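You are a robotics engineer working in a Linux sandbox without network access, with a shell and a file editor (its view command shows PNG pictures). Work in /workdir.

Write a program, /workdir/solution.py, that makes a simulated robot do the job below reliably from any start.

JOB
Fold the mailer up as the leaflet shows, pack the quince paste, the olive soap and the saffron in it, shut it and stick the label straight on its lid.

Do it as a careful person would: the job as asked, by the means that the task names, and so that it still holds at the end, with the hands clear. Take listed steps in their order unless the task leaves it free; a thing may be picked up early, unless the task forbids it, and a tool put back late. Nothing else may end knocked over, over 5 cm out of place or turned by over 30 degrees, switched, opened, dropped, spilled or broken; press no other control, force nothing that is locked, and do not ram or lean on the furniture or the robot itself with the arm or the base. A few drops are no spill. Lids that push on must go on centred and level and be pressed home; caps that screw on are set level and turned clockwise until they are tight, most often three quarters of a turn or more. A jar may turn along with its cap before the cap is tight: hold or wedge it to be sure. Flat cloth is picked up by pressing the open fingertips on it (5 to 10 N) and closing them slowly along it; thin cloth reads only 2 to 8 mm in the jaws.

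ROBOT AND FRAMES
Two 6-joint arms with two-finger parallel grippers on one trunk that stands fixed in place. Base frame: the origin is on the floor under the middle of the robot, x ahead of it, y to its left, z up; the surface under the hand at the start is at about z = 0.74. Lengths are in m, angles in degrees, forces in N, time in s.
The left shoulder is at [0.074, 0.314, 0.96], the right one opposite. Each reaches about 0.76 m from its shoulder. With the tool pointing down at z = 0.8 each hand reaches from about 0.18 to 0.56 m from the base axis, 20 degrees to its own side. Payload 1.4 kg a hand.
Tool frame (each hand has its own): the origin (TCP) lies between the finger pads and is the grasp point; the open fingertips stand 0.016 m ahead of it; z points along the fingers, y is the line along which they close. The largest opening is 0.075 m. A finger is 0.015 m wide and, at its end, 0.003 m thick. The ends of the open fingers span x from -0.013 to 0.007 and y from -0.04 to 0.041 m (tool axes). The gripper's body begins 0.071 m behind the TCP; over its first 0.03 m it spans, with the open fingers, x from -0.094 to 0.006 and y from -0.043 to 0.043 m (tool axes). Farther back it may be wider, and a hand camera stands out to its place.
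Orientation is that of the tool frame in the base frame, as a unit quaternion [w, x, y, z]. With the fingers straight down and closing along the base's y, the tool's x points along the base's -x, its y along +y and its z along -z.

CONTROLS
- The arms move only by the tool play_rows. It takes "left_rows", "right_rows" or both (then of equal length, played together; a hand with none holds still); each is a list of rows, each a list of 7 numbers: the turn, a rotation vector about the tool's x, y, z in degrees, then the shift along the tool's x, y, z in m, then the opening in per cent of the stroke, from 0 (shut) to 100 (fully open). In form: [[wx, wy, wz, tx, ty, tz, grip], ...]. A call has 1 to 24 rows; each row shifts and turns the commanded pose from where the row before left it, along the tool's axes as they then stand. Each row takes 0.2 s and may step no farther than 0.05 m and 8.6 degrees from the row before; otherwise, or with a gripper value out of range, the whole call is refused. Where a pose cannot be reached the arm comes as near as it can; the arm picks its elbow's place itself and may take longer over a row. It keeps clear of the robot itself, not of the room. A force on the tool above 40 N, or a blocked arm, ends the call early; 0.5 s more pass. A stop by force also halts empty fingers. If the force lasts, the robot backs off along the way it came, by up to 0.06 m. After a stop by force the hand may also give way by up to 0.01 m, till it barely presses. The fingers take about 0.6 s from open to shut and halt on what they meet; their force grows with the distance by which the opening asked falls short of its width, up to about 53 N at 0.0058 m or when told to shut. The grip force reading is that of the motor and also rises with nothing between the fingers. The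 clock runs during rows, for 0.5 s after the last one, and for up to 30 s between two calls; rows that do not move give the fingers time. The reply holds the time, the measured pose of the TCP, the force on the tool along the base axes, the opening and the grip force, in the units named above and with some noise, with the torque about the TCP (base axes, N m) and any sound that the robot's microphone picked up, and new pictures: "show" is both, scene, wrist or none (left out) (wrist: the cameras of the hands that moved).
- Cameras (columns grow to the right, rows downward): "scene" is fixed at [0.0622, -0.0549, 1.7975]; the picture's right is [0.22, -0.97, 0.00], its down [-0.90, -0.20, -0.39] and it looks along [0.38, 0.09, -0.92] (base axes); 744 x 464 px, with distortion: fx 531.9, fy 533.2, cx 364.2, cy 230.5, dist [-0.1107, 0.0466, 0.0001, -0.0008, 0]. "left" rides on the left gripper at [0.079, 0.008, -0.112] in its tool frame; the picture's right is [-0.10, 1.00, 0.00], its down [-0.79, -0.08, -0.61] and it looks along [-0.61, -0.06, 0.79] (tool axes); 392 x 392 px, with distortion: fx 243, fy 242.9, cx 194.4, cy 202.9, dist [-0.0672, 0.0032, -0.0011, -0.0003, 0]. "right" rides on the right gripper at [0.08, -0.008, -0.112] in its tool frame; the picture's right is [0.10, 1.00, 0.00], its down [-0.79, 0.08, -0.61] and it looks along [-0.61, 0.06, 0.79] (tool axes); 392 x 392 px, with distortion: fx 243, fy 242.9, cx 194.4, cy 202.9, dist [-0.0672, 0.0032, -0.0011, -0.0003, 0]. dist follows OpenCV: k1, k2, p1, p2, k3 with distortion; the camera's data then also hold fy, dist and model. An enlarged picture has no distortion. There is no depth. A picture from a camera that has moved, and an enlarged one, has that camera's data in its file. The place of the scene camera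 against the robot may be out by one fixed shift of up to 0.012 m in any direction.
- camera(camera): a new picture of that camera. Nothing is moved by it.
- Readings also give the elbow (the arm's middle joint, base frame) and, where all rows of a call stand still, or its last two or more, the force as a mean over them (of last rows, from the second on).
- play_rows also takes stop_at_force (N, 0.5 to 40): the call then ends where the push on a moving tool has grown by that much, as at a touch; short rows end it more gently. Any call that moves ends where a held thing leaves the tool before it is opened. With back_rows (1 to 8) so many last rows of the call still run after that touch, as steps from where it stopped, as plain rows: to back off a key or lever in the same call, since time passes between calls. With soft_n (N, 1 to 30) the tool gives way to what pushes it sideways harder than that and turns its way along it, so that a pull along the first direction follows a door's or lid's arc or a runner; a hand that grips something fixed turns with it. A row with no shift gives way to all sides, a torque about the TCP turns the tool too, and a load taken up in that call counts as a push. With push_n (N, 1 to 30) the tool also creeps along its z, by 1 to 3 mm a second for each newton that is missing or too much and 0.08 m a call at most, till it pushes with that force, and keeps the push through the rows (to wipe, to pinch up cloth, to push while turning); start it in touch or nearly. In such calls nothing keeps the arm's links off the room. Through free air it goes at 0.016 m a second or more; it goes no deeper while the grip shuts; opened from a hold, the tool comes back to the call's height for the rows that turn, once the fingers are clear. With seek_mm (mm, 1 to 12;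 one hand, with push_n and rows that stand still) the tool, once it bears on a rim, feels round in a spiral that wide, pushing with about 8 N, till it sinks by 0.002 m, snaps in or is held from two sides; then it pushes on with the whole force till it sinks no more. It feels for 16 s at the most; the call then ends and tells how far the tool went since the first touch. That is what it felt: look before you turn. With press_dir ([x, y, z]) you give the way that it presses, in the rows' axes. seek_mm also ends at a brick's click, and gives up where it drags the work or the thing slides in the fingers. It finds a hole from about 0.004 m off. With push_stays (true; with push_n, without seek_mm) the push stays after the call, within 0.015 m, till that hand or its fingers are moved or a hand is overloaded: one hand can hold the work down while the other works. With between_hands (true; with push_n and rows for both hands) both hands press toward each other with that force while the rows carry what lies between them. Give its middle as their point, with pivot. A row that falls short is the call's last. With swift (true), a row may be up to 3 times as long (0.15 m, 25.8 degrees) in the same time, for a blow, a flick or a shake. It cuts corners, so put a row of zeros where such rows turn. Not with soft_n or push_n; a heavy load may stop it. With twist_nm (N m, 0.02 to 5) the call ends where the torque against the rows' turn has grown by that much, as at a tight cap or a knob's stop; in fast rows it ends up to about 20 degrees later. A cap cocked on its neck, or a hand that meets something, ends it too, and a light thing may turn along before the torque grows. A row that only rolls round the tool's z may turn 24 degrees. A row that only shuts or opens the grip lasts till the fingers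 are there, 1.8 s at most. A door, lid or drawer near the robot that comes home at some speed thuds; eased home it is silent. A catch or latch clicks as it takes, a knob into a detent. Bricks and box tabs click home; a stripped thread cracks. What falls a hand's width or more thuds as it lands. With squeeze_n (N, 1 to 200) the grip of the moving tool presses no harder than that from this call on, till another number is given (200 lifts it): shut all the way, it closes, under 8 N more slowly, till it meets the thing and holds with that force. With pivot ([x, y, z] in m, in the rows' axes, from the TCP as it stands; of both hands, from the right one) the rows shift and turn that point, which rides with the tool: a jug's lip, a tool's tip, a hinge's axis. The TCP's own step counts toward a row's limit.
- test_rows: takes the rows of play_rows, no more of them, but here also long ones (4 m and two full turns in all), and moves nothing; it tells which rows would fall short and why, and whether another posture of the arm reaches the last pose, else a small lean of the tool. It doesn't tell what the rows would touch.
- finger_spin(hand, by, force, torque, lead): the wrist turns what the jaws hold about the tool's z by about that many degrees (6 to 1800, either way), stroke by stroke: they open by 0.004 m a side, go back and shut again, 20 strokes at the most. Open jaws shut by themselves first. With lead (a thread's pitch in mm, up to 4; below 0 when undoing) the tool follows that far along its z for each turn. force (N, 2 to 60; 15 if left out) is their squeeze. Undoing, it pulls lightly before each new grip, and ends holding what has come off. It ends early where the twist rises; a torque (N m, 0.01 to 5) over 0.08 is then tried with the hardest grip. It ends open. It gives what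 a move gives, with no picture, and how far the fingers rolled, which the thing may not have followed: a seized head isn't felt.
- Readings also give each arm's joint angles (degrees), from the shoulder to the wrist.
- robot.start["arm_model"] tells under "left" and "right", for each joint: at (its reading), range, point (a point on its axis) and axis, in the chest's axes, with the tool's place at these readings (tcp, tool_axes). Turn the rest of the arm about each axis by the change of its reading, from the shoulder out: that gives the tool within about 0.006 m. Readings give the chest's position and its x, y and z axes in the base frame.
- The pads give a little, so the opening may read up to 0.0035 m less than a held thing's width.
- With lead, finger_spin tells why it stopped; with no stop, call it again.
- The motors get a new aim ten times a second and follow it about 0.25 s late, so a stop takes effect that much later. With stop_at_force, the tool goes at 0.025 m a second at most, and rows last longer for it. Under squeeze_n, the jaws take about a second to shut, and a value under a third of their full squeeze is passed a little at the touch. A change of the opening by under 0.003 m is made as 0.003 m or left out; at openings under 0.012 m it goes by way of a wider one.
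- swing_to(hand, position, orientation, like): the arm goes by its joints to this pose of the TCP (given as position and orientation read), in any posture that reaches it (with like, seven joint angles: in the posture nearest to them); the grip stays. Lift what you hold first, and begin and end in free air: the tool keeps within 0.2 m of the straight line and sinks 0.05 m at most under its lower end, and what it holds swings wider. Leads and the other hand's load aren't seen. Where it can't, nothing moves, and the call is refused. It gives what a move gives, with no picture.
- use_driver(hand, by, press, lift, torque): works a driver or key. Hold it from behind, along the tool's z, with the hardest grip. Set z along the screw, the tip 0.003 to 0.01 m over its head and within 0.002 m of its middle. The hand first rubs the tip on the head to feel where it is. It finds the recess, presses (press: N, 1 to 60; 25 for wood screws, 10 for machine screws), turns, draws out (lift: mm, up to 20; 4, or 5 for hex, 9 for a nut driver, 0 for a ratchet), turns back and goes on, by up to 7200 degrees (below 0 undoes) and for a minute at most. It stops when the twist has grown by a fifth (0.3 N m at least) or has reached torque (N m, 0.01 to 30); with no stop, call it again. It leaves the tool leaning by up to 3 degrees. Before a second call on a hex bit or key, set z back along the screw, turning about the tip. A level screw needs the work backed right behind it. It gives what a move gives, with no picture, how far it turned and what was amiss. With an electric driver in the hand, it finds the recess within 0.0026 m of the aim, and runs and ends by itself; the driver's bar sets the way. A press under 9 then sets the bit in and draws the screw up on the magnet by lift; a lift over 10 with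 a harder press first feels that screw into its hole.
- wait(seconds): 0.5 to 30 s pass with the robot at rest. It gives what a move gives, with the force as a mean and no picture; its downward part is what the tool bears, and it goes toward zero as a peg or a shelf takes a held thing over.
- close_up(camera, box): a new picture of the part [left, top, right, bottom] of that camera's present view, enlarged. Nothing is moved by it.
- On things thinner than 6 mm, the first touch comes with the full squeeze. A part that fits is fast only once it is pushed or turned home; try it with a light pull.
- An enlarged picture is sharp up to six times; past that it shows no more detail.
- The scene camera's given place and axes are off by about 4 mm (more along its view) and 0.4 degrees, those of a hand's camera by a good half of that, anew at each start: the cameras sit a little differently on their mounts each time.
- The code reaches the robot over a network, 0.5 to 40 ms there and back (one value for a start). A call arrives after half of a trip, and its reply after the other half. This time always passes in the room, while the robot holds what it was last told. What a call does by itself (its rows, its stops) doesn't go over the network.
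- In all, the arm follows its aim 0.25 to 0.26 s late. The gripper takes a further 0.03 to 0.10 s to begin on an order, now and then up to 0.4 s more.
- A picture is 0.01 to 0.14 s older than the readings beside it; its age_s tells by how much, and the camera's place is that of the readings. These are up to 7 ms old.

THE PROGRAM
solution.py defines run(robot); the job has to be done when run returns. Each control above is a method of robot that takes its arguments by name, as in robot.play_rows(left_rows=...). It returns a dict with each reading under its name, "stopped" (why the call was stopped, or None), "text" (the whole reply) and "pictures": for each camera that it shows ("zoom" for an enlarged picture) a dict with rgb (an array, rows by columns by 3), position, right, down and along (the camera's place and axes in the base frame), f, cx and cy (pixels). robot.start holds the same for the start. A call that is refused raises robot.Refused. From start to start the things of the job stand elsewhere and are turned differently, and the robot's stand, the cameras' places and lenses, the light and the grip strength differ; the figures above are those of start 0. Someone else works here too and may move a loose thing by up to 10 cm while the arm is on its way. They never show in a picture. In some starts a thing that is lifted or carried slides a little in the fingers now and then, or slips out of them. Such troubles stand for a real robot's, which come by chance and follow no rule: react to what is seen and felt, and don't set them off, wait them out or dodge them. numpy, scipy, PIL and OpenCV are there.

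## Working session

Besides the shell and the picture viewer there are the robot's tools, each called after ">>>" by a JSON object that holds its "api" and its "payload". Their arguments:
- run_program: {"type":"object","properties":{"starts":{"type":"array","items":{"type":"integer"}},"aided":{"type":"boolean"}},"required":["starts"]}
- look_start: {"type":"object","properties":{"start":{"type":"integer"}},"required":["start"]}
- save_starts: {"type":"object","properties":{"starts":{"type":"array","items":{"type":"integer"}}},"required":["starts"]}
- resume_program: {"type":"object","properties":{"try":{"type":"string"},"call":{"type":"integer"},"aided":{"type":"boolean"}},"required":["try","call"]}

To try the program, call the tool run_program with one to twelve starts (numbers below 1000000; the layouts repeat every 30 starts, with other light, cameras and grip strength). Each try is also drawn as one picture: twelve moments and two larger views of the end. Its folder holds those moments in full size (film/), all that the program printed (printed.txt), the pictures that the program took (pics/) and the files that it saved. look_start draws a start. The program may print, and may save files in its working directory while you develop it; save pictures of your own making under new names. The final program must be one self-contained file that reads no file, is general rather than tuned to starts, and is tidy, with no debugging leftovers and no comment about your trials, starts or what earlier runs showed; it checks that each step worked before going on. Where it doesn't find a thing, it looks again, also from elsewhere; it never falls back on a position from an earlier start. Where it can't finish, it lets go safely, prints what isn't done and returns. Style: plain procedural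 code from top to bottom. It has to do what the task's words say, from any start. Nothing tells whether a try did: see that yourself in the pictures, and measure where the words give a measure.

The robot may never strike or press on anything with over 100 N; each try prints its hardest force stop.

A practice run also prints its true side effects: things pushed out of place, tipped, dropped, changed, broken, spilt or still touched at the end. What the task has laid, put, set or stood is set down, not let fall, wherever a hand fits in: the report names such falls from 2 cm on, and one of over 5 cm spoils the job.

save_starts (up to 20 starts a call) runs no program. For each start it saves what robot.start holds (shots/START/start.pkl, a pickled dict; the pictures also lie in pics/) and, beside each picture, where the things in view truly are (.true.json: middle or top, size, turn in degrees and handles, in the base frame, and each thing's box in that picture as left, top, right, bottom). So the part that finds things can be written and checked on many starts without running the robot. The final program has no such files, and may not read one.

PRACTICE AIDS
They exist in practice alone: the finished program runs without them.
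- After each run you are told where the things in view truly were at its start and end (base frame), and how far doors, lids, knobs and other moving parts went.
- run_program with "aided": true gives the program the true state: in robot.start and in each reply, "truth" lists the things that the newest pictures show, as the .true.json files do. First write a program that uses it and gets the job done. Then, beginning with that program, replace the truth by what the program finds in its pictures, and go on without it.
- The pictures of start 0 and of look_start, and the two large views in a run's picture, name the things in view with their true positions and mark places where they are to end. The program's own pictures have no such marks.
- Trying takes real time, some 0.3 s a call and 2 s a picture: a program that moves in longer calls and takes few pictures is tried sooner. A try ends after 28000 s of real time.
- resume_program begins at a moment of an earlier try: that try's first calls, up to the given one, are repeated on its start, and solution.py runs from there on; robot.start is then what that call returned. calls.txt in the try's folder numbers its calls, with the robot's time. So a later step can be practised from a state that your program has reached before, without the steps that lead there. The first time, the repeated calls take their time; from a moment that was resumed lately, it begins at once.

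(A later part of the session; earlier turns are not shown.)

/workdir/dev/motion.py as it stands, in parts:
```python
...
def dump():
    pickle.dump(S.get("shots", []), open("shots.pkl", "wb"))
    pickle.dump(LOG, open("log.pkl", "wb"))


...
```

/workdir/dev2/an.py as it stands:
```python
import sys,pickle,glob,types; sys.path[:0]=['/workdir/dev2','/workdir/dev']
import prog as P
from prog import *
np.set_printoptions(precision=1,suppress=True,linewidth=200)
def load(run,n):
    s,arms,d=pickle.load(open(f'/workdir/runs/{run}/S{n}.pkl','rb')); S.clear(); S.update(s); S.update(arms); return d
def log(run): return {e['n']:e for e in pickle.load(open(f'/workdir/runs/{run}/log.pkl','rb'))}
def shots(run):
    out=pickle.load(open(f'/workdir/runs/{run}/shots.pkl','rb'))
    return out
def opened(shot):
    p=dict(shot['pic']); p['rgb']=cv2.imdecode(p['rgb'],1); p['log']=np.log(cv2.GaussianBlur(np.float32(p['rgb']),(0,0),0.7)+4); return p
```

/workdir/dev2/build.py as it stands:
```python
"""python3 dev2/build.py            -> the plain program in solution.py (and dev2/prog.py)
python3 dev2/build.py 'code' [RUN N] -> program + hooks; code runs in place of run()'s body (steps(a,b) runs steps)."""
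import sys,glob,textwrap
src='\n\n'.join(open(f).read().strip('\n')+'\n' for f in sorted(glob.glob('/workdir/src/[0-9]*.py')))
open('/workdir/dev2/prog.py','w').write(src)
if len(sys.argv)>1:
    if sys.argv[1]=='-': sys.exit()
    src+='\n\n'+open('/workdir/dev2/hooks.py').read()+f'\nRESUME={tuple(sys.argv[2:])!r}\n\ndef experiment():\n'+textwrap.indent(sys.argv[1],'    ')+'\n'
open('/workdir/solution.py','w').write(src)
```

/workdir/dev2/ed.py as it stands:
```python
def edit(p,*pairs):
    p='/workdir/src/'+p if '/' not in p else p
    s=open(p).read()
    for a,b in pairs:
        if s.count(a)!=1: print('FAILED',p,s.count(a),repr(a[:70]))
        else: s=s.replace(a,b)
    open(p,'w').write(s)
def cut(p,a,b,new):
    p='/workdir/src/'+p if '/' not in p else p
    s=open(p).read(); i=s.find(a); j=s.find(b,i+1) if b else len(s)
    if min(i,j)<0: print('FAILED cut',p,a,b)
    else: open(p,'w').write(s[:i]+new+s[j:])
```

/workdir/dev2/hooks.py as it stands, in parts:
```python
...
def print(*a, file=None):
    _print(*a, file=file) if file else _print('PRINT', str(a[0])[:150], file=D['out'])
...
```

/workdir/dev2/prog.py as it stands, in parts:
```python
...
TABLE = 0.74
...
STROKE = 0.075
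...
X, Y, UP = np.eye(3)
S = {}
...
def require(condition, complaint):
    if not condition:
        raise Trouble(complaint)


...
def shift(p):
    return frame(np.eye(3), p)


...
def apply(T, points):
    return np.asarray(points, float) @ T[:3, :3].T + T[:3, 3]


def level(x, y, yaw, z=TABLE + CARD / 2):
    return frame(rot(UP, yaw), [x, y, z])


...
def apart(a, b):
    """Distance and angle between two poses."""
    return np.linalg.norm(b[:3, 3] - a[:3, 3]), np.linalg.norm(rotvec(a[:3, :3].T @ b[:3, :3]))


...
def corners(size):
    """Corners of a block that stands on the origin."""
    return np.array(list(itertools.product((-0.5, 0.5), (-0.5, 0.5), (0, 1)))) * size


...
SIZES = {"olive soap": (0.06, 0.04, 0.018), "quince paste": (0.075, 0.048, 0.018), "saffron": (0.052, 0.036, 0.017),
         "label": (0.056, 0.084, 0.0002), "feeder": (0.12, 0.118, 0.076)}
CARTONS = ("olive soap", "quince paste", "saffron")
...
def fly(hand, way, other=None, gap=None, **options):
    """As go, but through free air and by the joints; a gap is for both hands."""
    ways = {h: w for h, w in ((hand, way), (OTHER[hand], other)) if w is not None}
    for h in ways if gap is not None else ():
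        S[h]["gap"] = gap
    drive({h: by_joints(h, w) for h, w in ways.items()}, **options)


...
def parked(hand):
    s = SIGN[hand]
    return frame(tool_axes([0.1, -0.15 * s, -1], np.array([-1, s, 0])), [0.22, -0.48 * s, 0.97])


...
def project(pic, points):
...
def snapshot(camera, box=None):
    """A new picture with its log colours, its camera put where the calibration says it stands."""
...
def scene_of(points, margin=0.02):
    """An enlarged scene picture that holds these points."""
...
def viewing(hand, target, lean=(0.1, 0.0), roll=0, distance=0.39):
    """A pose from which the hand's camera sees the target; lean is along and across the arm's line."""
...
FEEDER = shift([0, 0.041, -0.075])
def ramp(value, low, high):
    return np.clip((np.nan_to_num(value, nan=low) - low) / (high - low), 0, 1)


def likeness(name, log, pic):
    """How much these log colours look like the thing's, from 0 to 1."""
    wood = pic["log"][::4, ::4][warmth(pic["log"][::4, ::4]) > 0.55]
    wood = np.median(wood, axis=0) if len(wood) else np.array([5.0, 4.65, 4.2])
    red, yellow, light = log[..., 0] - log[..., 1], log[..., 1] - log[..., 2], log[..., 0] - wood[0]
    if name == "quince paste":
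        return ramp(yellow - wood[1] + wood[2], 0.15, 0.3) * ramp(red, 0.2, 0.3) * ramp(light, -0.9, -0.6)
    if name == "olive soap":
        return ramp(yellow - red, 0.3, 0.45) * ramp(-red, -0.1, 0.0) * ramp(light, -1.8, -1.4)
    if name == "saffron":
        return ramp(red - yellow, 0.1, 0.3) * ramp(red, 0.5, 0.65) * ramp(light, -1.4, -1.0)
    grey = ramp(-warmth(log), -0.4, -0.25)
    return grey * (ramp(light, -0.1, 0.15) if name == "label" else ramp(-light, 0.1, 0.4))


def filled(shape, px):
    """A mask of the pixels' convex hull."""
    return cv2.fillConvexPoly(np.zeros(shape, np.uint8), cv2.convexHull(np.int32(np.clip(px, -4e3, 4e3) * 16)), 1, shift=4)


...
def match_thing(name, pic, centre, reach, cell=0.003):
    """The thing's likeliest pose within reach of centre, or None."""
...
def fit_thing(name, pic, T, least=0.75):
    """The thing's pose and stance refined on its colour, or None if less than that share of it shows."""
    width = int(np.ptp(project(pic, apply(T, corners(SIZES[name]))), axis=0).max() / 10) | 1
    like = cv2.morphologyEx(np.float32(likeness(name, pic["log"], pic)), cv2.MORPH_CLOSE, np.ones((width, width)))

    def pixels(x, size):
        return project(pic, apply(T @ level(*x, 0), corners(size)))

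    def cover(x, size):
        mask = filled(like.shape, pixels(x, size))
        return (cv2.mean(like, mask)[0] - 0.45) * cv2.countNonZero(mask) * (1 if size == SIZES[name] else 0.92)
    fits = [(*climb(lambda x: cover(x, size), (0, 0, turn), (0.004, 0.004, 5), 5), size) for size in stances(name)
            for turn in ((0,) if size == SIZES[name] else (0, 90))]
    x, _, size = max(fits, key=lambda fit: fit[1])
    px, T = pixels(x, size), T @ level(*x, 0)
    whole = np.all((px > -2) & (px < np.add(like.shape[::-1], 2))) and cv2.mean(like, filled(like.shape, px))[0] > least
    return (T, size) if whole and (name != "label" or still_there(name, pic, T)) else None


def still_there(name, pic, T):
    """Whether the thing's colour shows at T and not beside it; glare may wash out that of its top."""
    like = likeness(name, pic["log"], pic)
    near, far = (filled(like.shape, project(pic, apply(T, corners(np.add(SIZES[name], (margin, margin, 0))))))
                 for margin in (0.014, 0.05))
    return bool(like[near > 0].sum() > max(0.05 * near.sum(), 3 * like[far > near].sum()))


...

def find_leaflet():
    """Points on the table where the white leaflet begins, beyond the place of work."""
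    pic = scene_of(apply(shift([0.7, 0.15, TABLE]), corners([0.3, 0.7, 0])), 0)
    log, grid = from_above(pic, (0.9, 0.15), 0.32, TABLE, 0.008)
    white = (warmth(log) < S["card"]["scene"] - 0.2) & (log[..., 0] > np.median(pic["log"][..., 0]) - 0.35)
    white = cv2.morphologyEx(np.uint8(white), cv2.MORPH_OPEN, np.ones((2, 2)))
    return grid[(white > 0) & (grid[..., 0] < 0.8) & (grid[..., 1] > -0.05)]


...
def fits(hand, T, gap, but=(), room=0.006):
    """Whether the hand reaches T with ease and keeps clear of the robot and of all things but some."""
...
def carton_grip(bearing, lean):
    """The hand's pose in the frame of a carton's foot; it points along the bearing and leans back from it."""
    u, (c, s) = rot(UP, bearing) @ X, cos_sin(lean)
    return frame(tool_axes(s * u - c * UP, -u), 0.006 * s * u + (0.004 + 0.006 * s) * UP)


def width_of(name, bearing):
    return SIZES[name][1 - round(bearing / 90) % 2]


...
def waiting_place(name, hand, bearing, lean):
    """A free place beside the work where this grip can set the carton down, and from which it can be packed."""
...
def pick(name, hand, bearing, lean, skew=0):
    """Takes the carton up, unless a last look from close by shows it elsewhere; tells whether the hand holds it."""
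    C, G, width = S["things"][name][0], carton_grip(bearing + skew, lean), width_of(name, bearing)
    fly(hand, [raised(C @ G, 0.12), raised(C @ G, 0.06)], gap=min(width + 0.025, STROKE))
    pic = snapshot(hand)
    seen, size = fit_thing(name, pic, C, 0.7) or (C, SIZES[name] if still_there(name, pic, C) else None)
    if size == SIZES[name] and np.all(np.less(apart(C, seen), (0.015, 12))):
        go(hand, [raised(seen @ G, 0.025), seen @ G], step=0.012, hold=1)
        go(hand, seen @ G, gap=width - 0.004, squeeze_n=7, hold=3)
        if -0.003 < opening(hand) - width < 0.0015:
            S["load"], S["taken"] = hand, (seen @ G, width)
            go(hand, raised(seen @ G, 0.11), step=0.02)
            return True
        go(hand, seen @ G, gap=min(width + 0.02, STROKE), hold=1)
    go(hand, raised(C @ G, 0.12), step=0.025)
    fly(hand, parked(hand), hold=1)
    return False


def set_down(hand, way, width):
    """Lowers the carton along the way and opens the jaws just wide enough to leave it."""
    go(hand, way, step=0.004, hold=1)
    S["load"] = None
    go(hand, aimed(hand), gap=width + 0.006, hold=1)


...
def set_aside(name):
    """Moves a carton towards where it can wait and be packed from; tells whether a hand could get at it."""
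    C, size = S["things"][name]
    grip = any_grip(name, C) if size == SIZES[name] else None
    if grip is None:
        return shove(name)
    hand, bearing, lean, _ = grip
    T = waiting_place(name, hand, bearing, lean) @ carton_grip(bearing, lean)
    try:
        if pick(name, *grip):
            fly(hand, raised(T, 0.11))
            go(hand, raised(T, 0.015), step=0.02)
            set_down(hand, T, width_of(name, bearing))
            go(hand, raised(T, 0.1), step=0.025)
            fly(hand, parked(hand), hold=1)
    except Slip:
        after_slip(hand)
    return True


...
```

View /tmp/z.png

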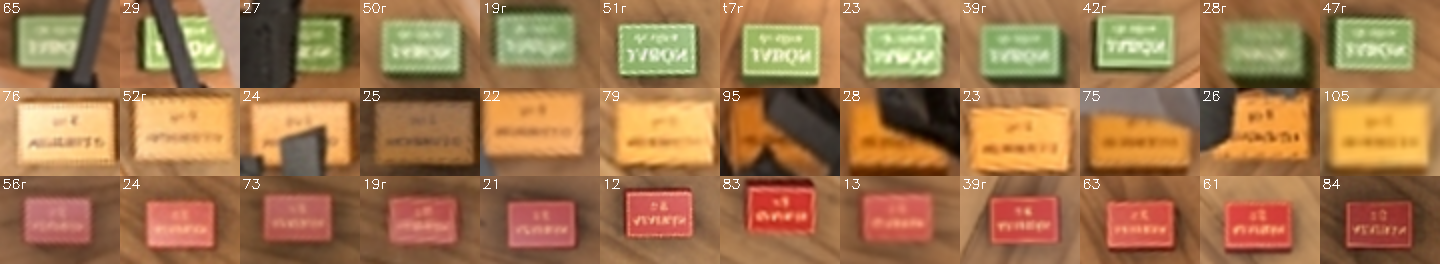

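```bash
cd /workdir; cat > /tmp/e.py <<'E'
import sys; sys.path.insert(0,'/workdir/dev2')
from ed import *
edit('3_vision.py',
 ("ramp(yellow - red, 0.3, 0.45)","ramp(yellow - red, 0.25, 0.4)"),
 ("ramp(red, 0.5, 0.65)","ramp(red, 0.35, 0.45)"),
 ('''    return (T, size) if whole and (name != "label" or still_there(name, pic, T)) else None
''','''    return (T, size) if whole and stands_out(name, pic, T, size) else None
'''))
cut('3_vision.py','def still_there(','def find_leaflet():','''def stands_out(name, pic, T, size):
    """Whether the thing's colour shows at T and not beside it; glare may wash out that of its top."""
    like = likeness(name, pic["log"], pic)
    near, far = (filled(like.shape, project(pic, apply(T, corners(np.add(size, (margin, margin, 0))))))
                 for margin in (0.014, 0.05))
    return like[near > 0].sum() > max(0.05 * near.sum(), 3 * like[far > near].sum())


def unmistakable(name, pic, T, size):
    """Whether the thing lies flat and shows print on its top, as furniture of its colour does not."""
    top = corners(np.multiply(size, (0.6, 0.6, 0))) + size[2] * UP
    return size == SIZES[name] and pic["log"][..., 1][filled(pic["log"].shape[:2], project(pic, apply(T, top))) > 0].std() > 0.045


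def look_from_above(name, centre, reach):
    """The thing's pose and stance if the scene camera leaves no doubt of them, and the likeliest place for it."""
    area = apply(shift([*centre, TABLE]), corners([2 * reach, 2 * reach, 0.08]))
    T = match_thing(name, scene_of(area, 0), centre, reach)
    if T is None:
        return None, []
    pic = scene_of(apply(T, corners(SIZES[name])), 0.04)
    seen = fit_thing(name, pic, T)
    return seen if seen and unmistakable(name, pic, *seen) else None, [T[:2, 3]]


def look_with(hand, name, centre, reach):
    """The thing's pose and stance if the hand's camera leaves no doubt of them or shows them twice, else None."""
    found = seen = None
    for lean in ((0.1, 0.0), (0.1, 0.4), (0.45, 0.0)):
        views = [T for roll in (0, 70) if fits(hand, T := viewing(hand, np.r_[centre, TABLE], lean, roll), STROKE)]
        if found or not views:
            continue
        fly(hand, views[0], gap=STROKE)
        pic = snapshot(hand)
        T = match_thing(name, pic, centre, reach)
        if T is None:
            break
        earlier, seen, centre, reach = seen, fit_thing(name, pic, T), T[:2, 3], 0.06
        if seen and (unmistakable(name, pic, *seen) or earlier and apart(earlier[0], seen[0])[0] < 0.012):
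            found = seen
    fly(hand, parked(hand), hold=1)
    return found


def find(name):
    """Finds a carton or the label with the scene camera, or else with the hands' cameras."""
    known = [S["things"][name][0][:2, 3]] if name in S["things"] else []
    seen, hints = None, []
    for centre, reach in [*((centre, 0.13) for centre in known), ((0.47, 0.08), 0.56)]:
        if not seen:
            seen, hint = look_from_above(name, centre, reach)
            hints += hint
    stations = [(0.38, 0.44), (0.56, 0.36), (0.3, 0.22), (0.3, -0.1), (0.55, -0.15), (0.4, -0.28)]
    for centre in known + hints + stations[::1 if name in CARTONS[:2] else -1]:
        seen = seen or look_with("left" if centre[1] > 0.05 else "right", name, centre, 0.2)
    require(seen, f"the {name} is not to be seen")
    S["things"][name] = seen
    if name == "label":
        S["things"]["feeder"] = seen[0] @ FEEDER, SIZES["feeder"]
    return seen[0]


''')
edit('5_goods.py',
 ("(C, SIZES[name] if still_there(name, pic, C) else None)","(C, SIZES[name] if stands_out(name, pic, C, SIZES[name]) else None)"),
 ('''    T = waiting_place(name, hand, bearing, lean) @ carton_grip(bearing, lean)
''','''    goal = waiting_place(name, hand, bearing, lean)
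    T = goal @ carton_grip(bearing, lean)
'''),
 ('''            set_down(hand, T, width_of(name, bearing))
''','''            set_down(hand, T, width_of(name, bearing))
            S["things"][name] = goal, size
'''))
E
python3 /tmp/e.py; python3 dev2/build.py -; cat > /tmp/v.py <<'E'
import sys; sys.path[:0]=['/workdir/dev2']
from an import *
import prog as P, collections
def ratio(name,pic,T,size):
    like=likeness(name,pic['log'],pic)
    near,far=(filled(like.shape,project(pic,apply(T,corners(np.add(size,(m,m,0)))))) for m in (0.014,0.05))
    top = corners(np.multiply(size, (0.6, 0.6, 0))) + size[2] * UP
    return like[far>near].sum()/like[near>0].sum(), pic["log"][..., 1][filled(pic["log"].shape[:2], project(pic, apply(T, top))) > 0].std()
P.stands_out=lambda *a:True
R=collections.defaultdict(list)
for d in sorted(glob.glob('runs/09[678]_*'))[int(sys.argv[1])::2]:
    try: SH=shots(d[5:])
    except Exception: continue
    for s in SH:
        kind='stow' if s['fn'][-1]=='stow' else 'pick' if s['fn'][-1]=='pick' else 'look' if s['fn'][-1]=='look_with' else 'zoom' if s['fn'][-2:]==['find','scene_of'] and s['pic']['f']>1500 else None
        if not kind: continue
        pic=None
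        for n in CARTONS:
            if n in s['truth'] and n in s['fresh']:
                t=s['truth'][n]; T=s['gauge']@level(*t['centre'][:2],t['yaw'],t['centre'][2]-t['size'][2]/2); px=project(s['pic'],T[:3,3])
                if np.abs(px-[s['pic']['cx'],s['pic']['cy']]).max()>190 and kind!='zoom' or kind=='zoom' and np.abs(px-[372,231]).max()>40: continue
                pic=pic or opened(s); seen=fit_thing(n,pic,T,0.3 if kind=='stow' else 0.7)
                if seen: R[kind,n].append((*ratio(n,pic,*seen),seen[1]!=SIZES[n],np.linalg.norm((seen[0]-T)[:2,3])*1000))
                else: R[kind,n].append((np.nan,)*4)
        if '098_start56' in d and s['n'] in(844,848,939):
            pic=opened(s); T=match_thing('saffron',pic,(.42,.64),.08); seen=T is not None and fit_thing('saffron',pic,T); print('leg',s['n'],seen and (seen[1],ratio('saffron',pic,*seen)))
pickle.dump(dict(R),open(f'/tmp/R{sys.argv[1]}.pkl','wb'))
E
python3 /tmp/v.py 0 & python3 /tmp/v.py 1; wait; python3 - <<'E'
import pickle,numpy as np
np.set_printoptions(precision=2,suppress=True)
a,b=[pickle.load(open(f'/tmp/R{i}.pkl','rb')) for i in (0,1)]
for k in sorted({*a,*b}):
    A=np.array(a.get(k,[])+b.get(k,[]),float); ok=np.isfinite(A[:,0]); B=A[ok]
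    if len(B): print(k,len(A),'none',(~ok).sum(),'ring',np.sort(B[:,0])[-3:],'std',np.sort(B[:,1])[:3],'stands',int(B[:,2].sum()),'err',np.sort(B[:,3])[-3:])
E
```

```text
Traceback (most recent call last):
  File "/tmp/v.py", line 15, in <module>
    kind='stow' if s['fn'][-1]=='stow' else 'pick' if s['fn'][-1]=='pick' else 'look' if s['fn'][-1]=='look_with' else 'zoom' if s['fn'][-2:]==['find','scene_of'] and s['pic']['f']>1500 else None
                   ~~~~~~~^^^^
IndexError: list index out of range
Traceback (most recent call last):
  File "/tmp/v.py", line 15, in <module>
    kind='stow' if s['fn'][-1]=='stow' else 'pick' if s['fn'][-1]=='pick' else 'look' if s['fn'][-1]=='look_with' else 'zoom' if s['fn'][-2:]==['find','scene_of'] and s['pic']['f']>1500 else None
                   ~~~~~~~^^^^
IndexError: list index out of range
Traceback (most recent call last):
  File "<stdin>", line 3, in <module>
FileNotFoundError: [Errno 2] No such file or directory: '/tmp/R0.pkl'
```

```bash
cd /workdir; sed -i "s/    for s in SH:/    for s in [s for s in SH if s['fn']]:/" /tmp/v.py; python3 /tmp/v.py 0 & python3 /tmp/v.py 1; wait; python3 - <<'E'
import pickle,numpy as np
np.set_printoptions(precision=2,suppress=True)
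a,b=[pickle.load(open(f'/tmp/R{i}.pkl','rb')) for i in (0,1)]
for k in sorted({*a,*b}):
    A=np.array(a.get(k,[])+b.get(k,[]),float); ok=np.isfinite(A[:,0]); B=A[ok]
    if len(B): print(k,len(A),'none',(~ok).sum(),'ring',np.sort(B[:,0])[-3:],'std',np.sort(B[:,1])[:3],'stands',int(B[:,2].sum()),'err',np.sort(B[:,3])[-3:])
E
```

```text
leg 844 ((0.052, 0.017, 0.036), (np.float32(0.08128895), np.float32(0.07619724)))
leg 848 ((0.036, 0.017, 0.052), (np.float32(0.10303068), np.float32(0.12769327)))
leg 939 ((0.052, 0.017, 0.036), (np.float32(0.09544257), np.float32(0.07705575)))
('look', 'olive soap') 25 none 9 ring [0. 0. 0.] std [0.06 0.06 0.06] stands 0 err [ 6.71  8.14 10.  ]
('look', 'quince paste') 24 none 4 ring [0.   0.   0.01] std [0.11 0.12 0.12] stands 0 err [ 8.    8.31 10.77]
('look', 'saffron') 8 none 1 ring [0. 0. 0.] std [0.16 0.18 0.3 ] stands 0 err [3.16 5.84 8.94]
('pick', 'olive soap') 129 none 67 ring [0. 0. 0.] std [0.07 0.07 0.07] stands 0 err [ 9.22  9.22 13.89]
('pick', 'quince paste') 141 none 77 ring [0. 0. 0.] std [0.08 0.1  0.11] stands 0 err [ 8.46  8.49 10.42]
('pick', 'saffron') 45 none 7 ring [0. 0. 0.] std [0.1  0.1  0.11] stands 0 err [ 9.49 10.44 10.44]
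('stow', 'olive soap') 80 none 0 ring [0. 0. 0.] std [0.24 0.26 0.33] stands 0 err [34.36 34.75 36.  ]
('stow', 'quince paste') 53 none 0 ring [0.19 0.23 0.44] std [0.12 0.16 0.16] stands 11 err [26.84 28.99 33.6 ]
('stow', 'saffron') 29 none 1 ring [0.09 0.09 0.1 ] std [0.02 0.06 0.08] stands 12 err [31.5  37.27 38.48]
('zoom', 'olive soap') 150 none 0 ring [0. 0. 0.] std [0.07 0.07 0.11] stands 0 err [6.08 6.08 6.08]
('zoom', 'quince paste') 142 none 2 ring [0.   0.01 0.01] std [0.16 0.16 0.18] stands 0 err [ 7.52  9.06 14.04]
('zoom', 'saffron') 162 none 3 ring [0. 0. 0.] std [0.23 0.23 0.23] stands 0 err [4.42 4.42 4.47]
```

```bash
cd /workdir; cat > /tmp/e.py <<'E'
import sys; sys.path.insert(0,'/workdir/dev2')
from ed import *
edit('3_vision.py',
 ("if whole and stands_out(name, pic, T, size) else None","if whole and (name in CARTONS or stands_out(name, pic, T)) else None"))
cut('3_vision.py','def stands_out(','def look_from_above(','''def stands_out(name, pic, T, times=3):
    """Whether so many times more of the thing's colour shows at T than beside it; glare may wash out its top."""
    like = likeness(name, pic["log"], pic)
    near, far = (filled(like.shape, project(pic, apply(T, corners(np.add(SIZES[name], (margin, margin, 0))))))
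                 for margin in (0.014, 0.05))
    return like[near > 0].sum() > max(0.05 * near.sum(), times * like[far > near].sum())


def unmistakable(name, pic, T, size):
    """Whether the thing lies flat and alone and shows print on its top, as furniture of its colour does not."""
    top = corners(np.multiply(size, (0.6, 0.6, 0))) + size[2] * UP
    green = pic["log"][filled(pic["log"].shape[:2], project(pic, apply(T, top))) > 0, 1]
    return size == SIZES[name] and green.std() > 0.04 and stands_out(name, pic, T, 16)


''')
edit('5_goods.py',("stands_out(name, pic, C, SIZES[name])","stands_out(name, pic, C)"))
E
python3 /tmp/e.py; python3 dev2/build.py -; (python3 dev2/tv.py "ALL[::2]" > /tmp/a1 2>&1 & python3 dev2/tv.py "ALL[1::2]" > /tmp/a2 2>&1; wait); sort -n /tmp/a1 /tmp/a2 | sed -E 's/(olive soap|quince paste|saffron|label) NONE ?//g' | grep -E "\[|rror"; cat /tmp/a1 /tmp/a2 | grep -o NONE | wc -l
F='s/ (LFE|LBE|RFE|RBE|LO|RO|LT|RT|LI|RI|fr|LW|ba)[-0-9]+//g; s/\|M\([^)]*\)//'; /tmp/g 098_start55 902 940 "$F" 170; echo; /tmp/g 098_start55 1024 1042 "$F" 170;  echo; /tmp/g 098_start55 1069 1110 "$F" 170
```

```text
4 quince paste [-5,-5,4]
16 quince paste [6,2,-0]
19 quince paste [3,4,-1]
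22 blank NONE label [5,11,0] olive soap [-9,-1,-0] saffron [-6,10,-1]
23 blank NONE label [10,1,-1] olive soap [2,5,0] quince paste [-1,8,-1] 
28 olive soap [-6,2,-1] 
64 olive soap [-5,5,-1] quince paste [-6,-2,-0] 
67 olive soap [1,6,1] 
75 label [241,-229,71] 
83 blank NONE olive soap [2,-7,0] quince paste [3,-4,-1] saffron [1,-7,1]
108 saffron [-6,-8,-35]
98
904 break_wing:1773 |r p[162,67,151] e[2,0,-2] F[0,1,0] g36  t0 li-12 tu14
906 break_wing:1774 |r p[117,60,113] e[3,-1,-3] F[0,3,1] g36  t0 li-12 tu14
908 break_wing:1775 |r p[117,62,112] e[3,0,-4] F[0,0,2] g2/59  t0 li-12 tu14
910 break_wing:1777 |r p[92,26,119] e[0,-5,-2] F[4,-2,1] g2/59  t0 li-12 RW71 tu14
912 break_wing:1778 |r p[111,41,116] e[4,-1,-2] F[1,-3,1] g2/59  t0 li-12 RW38 tu14
914 break_wing:1779 |r p[141,22,158] e[0,1,1] F[-4,3,-1] g30  t0 li-12 RW35 tu14
916 push_wing:1794 |r p[162,81,146] e[2,-2,-1] F[0,0,0] g30  t0 li-10 RW35 tu14
918 push_wing:1795 |l p[-39,-52,45] e[2,-3,0] F[1,0,19] g3/59 |r p[130,79,107] e[4,-1,-1] F[1,0,2] g30  t0 li-10 RW35 tu14
920 push_wing:1796 |r p[127,62,110] e[3,-1,-1] F[-2,4,-1] g45  t0 li-10 RW35 tu14
922 push_wing:1796 |r p[103,53,120] e[-6,-8,5] F[3,-4,1] g70  t0 li-10 RW35 tu14
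924 push_wing:1796 |r p[94,59,122] e[-2,3,1] F[3,-6,0] g70  t0 li-10 RW35 tu14
926 push_wing:1796 |r p[81,60,122] e[0,5,-1] F[2,-3,-1] g70  t0 li-10 RW35 tu14
928 push_wing:1796 |r p[66,66,122] e[1,7,0] F[2,-3,0] g70  t0 li-10 RW35 tu14
930 push_wing:1796 |r p[61,65,121] e[0,3,0] F[3,-4,0] g70  t0 li-10 RW35 tu14
932 push_wing:1798 |r p[49,63,123] e[3,6,-1] F[5,-3,2] g2/60  t0 li-10 RW8 tu3
935 push_wing:1801 |r p[96,56,120] e[1,0,-2] F[-3,3,-1] g70  t0 li-10 RW19 tu3
937 push_wing:1802 |l p[-39,-52,45] e[2,-3,0] F[-2,-2,4] g3/59 |r p[149,58,163] e[4,-2,-5] F[-1,0,-3] g70  t0 li-10 RW19 tu3
939 push_wing:1803 |r p[243,-36,171] e[0,0,1] F[0,4,0] g70  t0 li-10 RW19 tu3

1026 break_wing:1773 |r p[156,39,155] e[0,1,-2] F[0,0,1] g36  t0 li-10 RW19 tu13
1028 break_wing:1774 |r p[112,50,115] e[0,1,-2] F[3,-2,1] g36  t0 li-10 RW19 tu13
1030 break_wing:1775 |r p[112,51,116] e[0,2,-1] F[3,-1,1] g2/59  t0 li-10 RW19 tu13
1032 break_wing:1777 |r p[91,29,120] e[-1,0,0] F[4,-2,1] g2/59  t0 li-10 RW71 tu13
1034 break_wing:1778 |r p[108,41,118] e[1,1,-1] F[3,-3,0] g2/59  t0 li-10 RW38 tu13
1036 break_wing:1779 |r p[139,21,159] e[-1,2,3] F[-4,3,-1] g30  t0 li-10 RW35 tu13
1038 push_wing:1794 |r p[159,82,147] e[0,1,-1] F[1,-8,-1] g30  t0 li-10 RW35 tu13
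1040 push_wing:1795 |l p[-37,-52,44] e[2,-5,-1] F[1,-1,19] g3/59 |r p[127,79,108] e[1,0,-1] F[1,1,2] g30  t0 li-10 RW35 tu13
1042 push_wing:1796 |r p[123,62,112] e[0,1,1] F[-2,5,0] g45  t0 li-10 RW36 tu13

1071 bend_tuck:1825 |r p[88,55,255] e[1,-1,-3] F[0,0,-1] g52  t0 li-11 RW100 tu13
1073 bend_tuck:1826 |r p[42,59,199] e[2,-4,-7] F[4,-5,-2] g52  t0 li-11 RW100 tu13
1075 bend_tuck:1827 |r p[41,64,202] e[1,1,-5] F[1,1,1] g2/58  t0 li-7 RW100 tu14
1077 bend_tuck:1829 |r p[40,53,169] e[0,2,4] F[2,-2,9] g2/59  t0 li-13 RW100 tu103
1079 let_go:1573 |l p[-39,-54,44] e[-2,0,-1] F[1,4,-3] g3/59  t0 li-12 RW100 tu103
1081 let_go:1574 |l p[-39,-55,43] e[-1,-1,-2] F[0,0,-1] g19  t0 li-12 RW100 tu103
1083 let_go:1575 |l p[-83,-53,88] e[-1,1,3] F[0,3,-1] g19  t1 li-12 RW100 tu103
1085 take_over_tuck:1855 |l p[-40,67,189] e[-2,-2,-2] F[-1,-7,-3] g68  t1 li-12 RW100 tu103
1087 take_over_tuck:1856 |l p[-10,67,167] e[-2,3,3] F[-2,4,9] g54  t1 li-12 RW100 tu103
1089 take_over_tuck:1857 |r p[41,53,167] e[1,2,2] F[1,-2,-1] g2/59  t1 li-12 RW100 tu103
1091 take_over_tuck:1858 |r p[38,51,170] e[-2,1,5] F[2,-1,-2] g12  t3 li-8 RW101 tu104
1093 take_over_tuck:1859 |r p[78,8,189] e[-2,1,4] F[-3,2,-4] g12  t0 li-8 RW100 tu105
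1095 take_over_tuck:1860 |r p[234,-69,170] e[-1,2,0] F[0,-2,-3] g12  t0 li-8 RW100 tu106
1097 lower_lid:1865 |l p[-10,-16,109] e[-2,2,4] F[0,-1,3] g51  t0 li43 RW100 tu114
1099 lower_lid:1865 |l p[-9,-18,82] e[-2,2,-2] F[0,0,5] g55  t0 li66 RW100 tu105
1101 lower_lid:1869 |l p[-9,-27,85] e[-2,14,13] F[0,0,-1] g43  t0 li75 RW100 tu101
  !! 1101 lower_lid:1869 stopped in row 7 (left hand): the held thing left the tool; the commanded pose is now the measured one  
1103 lower_lid:1869 |l p[-11,-37,83] e[-3,3,11] F[-4,-4,13] g43  t0 li80 RW100 tu98
1105 lower_lid:1870 |l p[-11,-37,83] e[-3,3,11] F[-3,0,18] g43  t0 li80 RW100 tu98
1107 lower_lid:1872 |l p[-7,-63,163] e[0,-3,1] F[0,0,-2] g43  t0 li80 RW100 tu98
1109 stand_by:530 |l p[-236,-101,170] e[0,-3,0] F[2,-3,-1] g0/43 |r p[234,-69,172] e[-1,2,2] F[0,1,-2] g0/45  t0 li80 RW100 tu98
```

```bash
cd /workdir; grep -hE "stow" runs/098_start*/log.txt | sed -E 's/\(array.*\)\)//; s/.*stow\(([a-z]+)[^@]*@[0-9-]+ [0-9]+s/\1/' | grep -v "^ *\[" | grep -oE "^[a-z]+|in box.*" | paste - - 2>/dev/null | head -0; cat > /tmp/v.py <<'E'
import sys; sys.path[:0]=['/workdir/dev2']
from an import *
ims=[]
for d in sorted(glob.glob('runs/098_*')):
    SH=[s for s in shots(d[5:]) if 'fold_wings' in s['fn'] and s['pic']['camera']=='scene']
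    if not SH: continue
    s=SH[0]; t=s['truth']; M=level(*t['mailer']['centre'][:2],t['mailer']['yaw']); out=d[-2:]
    for n in CARTONS:
        C=level(*t[n]['centre'][:2],t[n]['yaw']); p=apply(np.linalg.inv(M)@C,corners(SIZES[n]))*1000
        out+=f" {n[:3]}{'*'*(n not in s['fresh'])} X{p[:,0].min():.0f}..{p[:,0].max():.0f} Y{p[:,1].min():.0f}..{p[:,1].max():.0f} z{t[n]['centre'][2]}"
    print(out)
SH=shots('098_start55')
for s in SH:
    if s['n'] in (1069,1114,1111,1113) or s['fn'][-1:]==['stow'] and s['n']>780:
        im=np.ascontiguousarray(opened(s)['rgb'][...,::-1]); print(s['n'],s['pic']['camera']); ims.append(cv2.resize(im,(int(im.shape[1]*392/im.shape[0]),392)))
W=1500; rows=[[]]
for im in ims:
    if sum(i.shape[1] for i in rows[-1])+im.shape[1]>W: rows.append([])
    rows[-1].append(im)
cv2.imwrite('/tmp/z.png',np.vstack([np.pad(np.hstack(r),((0,0),(0,W-sum(i.shape[1] for i in r)),(0,0))) for r in rows]))
E
python3 /tmp/v.py
```

```text
34 oli X-69..-25 Y-28..35 z0.752 qui X-17..31 Y-40..35 z0.752 saf X5..44 Y-4..51 z0.769
39 oli X-71..-26 Y-29..34 z0.752 qui X-18..30 Y-33..42 z0.752 saf X25..61 Y-32..20 z0.761
40 oli X-70..-30 Y-37..23 z0.752 qui X-22..27 Y-34..42 z0.752 saf X27..65 Y-28..25 z0.751
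50 oli X-66..-23 Y-29..33 z0.752 qui X-17..33 Y-38..38 z0.752 saf X31..69 Y-28..25 z0.751
51 oli X-70..-25 Y-30..33 z0.752 qui X-19..33 Y-32..45 z0.752 saf X33..70 Y-30..23 z0.751
52 oli X-70..-25 Y-34..29 z0.752 qui X-19..31 Y-40..36 z0.752 saf X32..69 Y-29..24 z0.751
54 oli X-67..-21 Y-26..38 z0.752 qui X-15..35 Y-33..43 z0.752 saf X34..73 Y-36..18 z0.751
55 oli X-68..-24 Y-30..33 z0.752 qui X-17..31 Y-35..40 z0.752 saf X35..72 Y-29..24 z0.751
57 oli X-69..-23 Y-20..44 z0.752 qui X-17..31 Y-29..46 z0.752 saf X34..71 Y-29..24 z0.751
59 oli X-72..-29 Y-31..31 z0.752 qui X-20..28 Y-34..41 z0.752 saf X30..67 Y-29..24 z0.751
812 right
1069 scene
1111 left
1113 right
1114 scene
```

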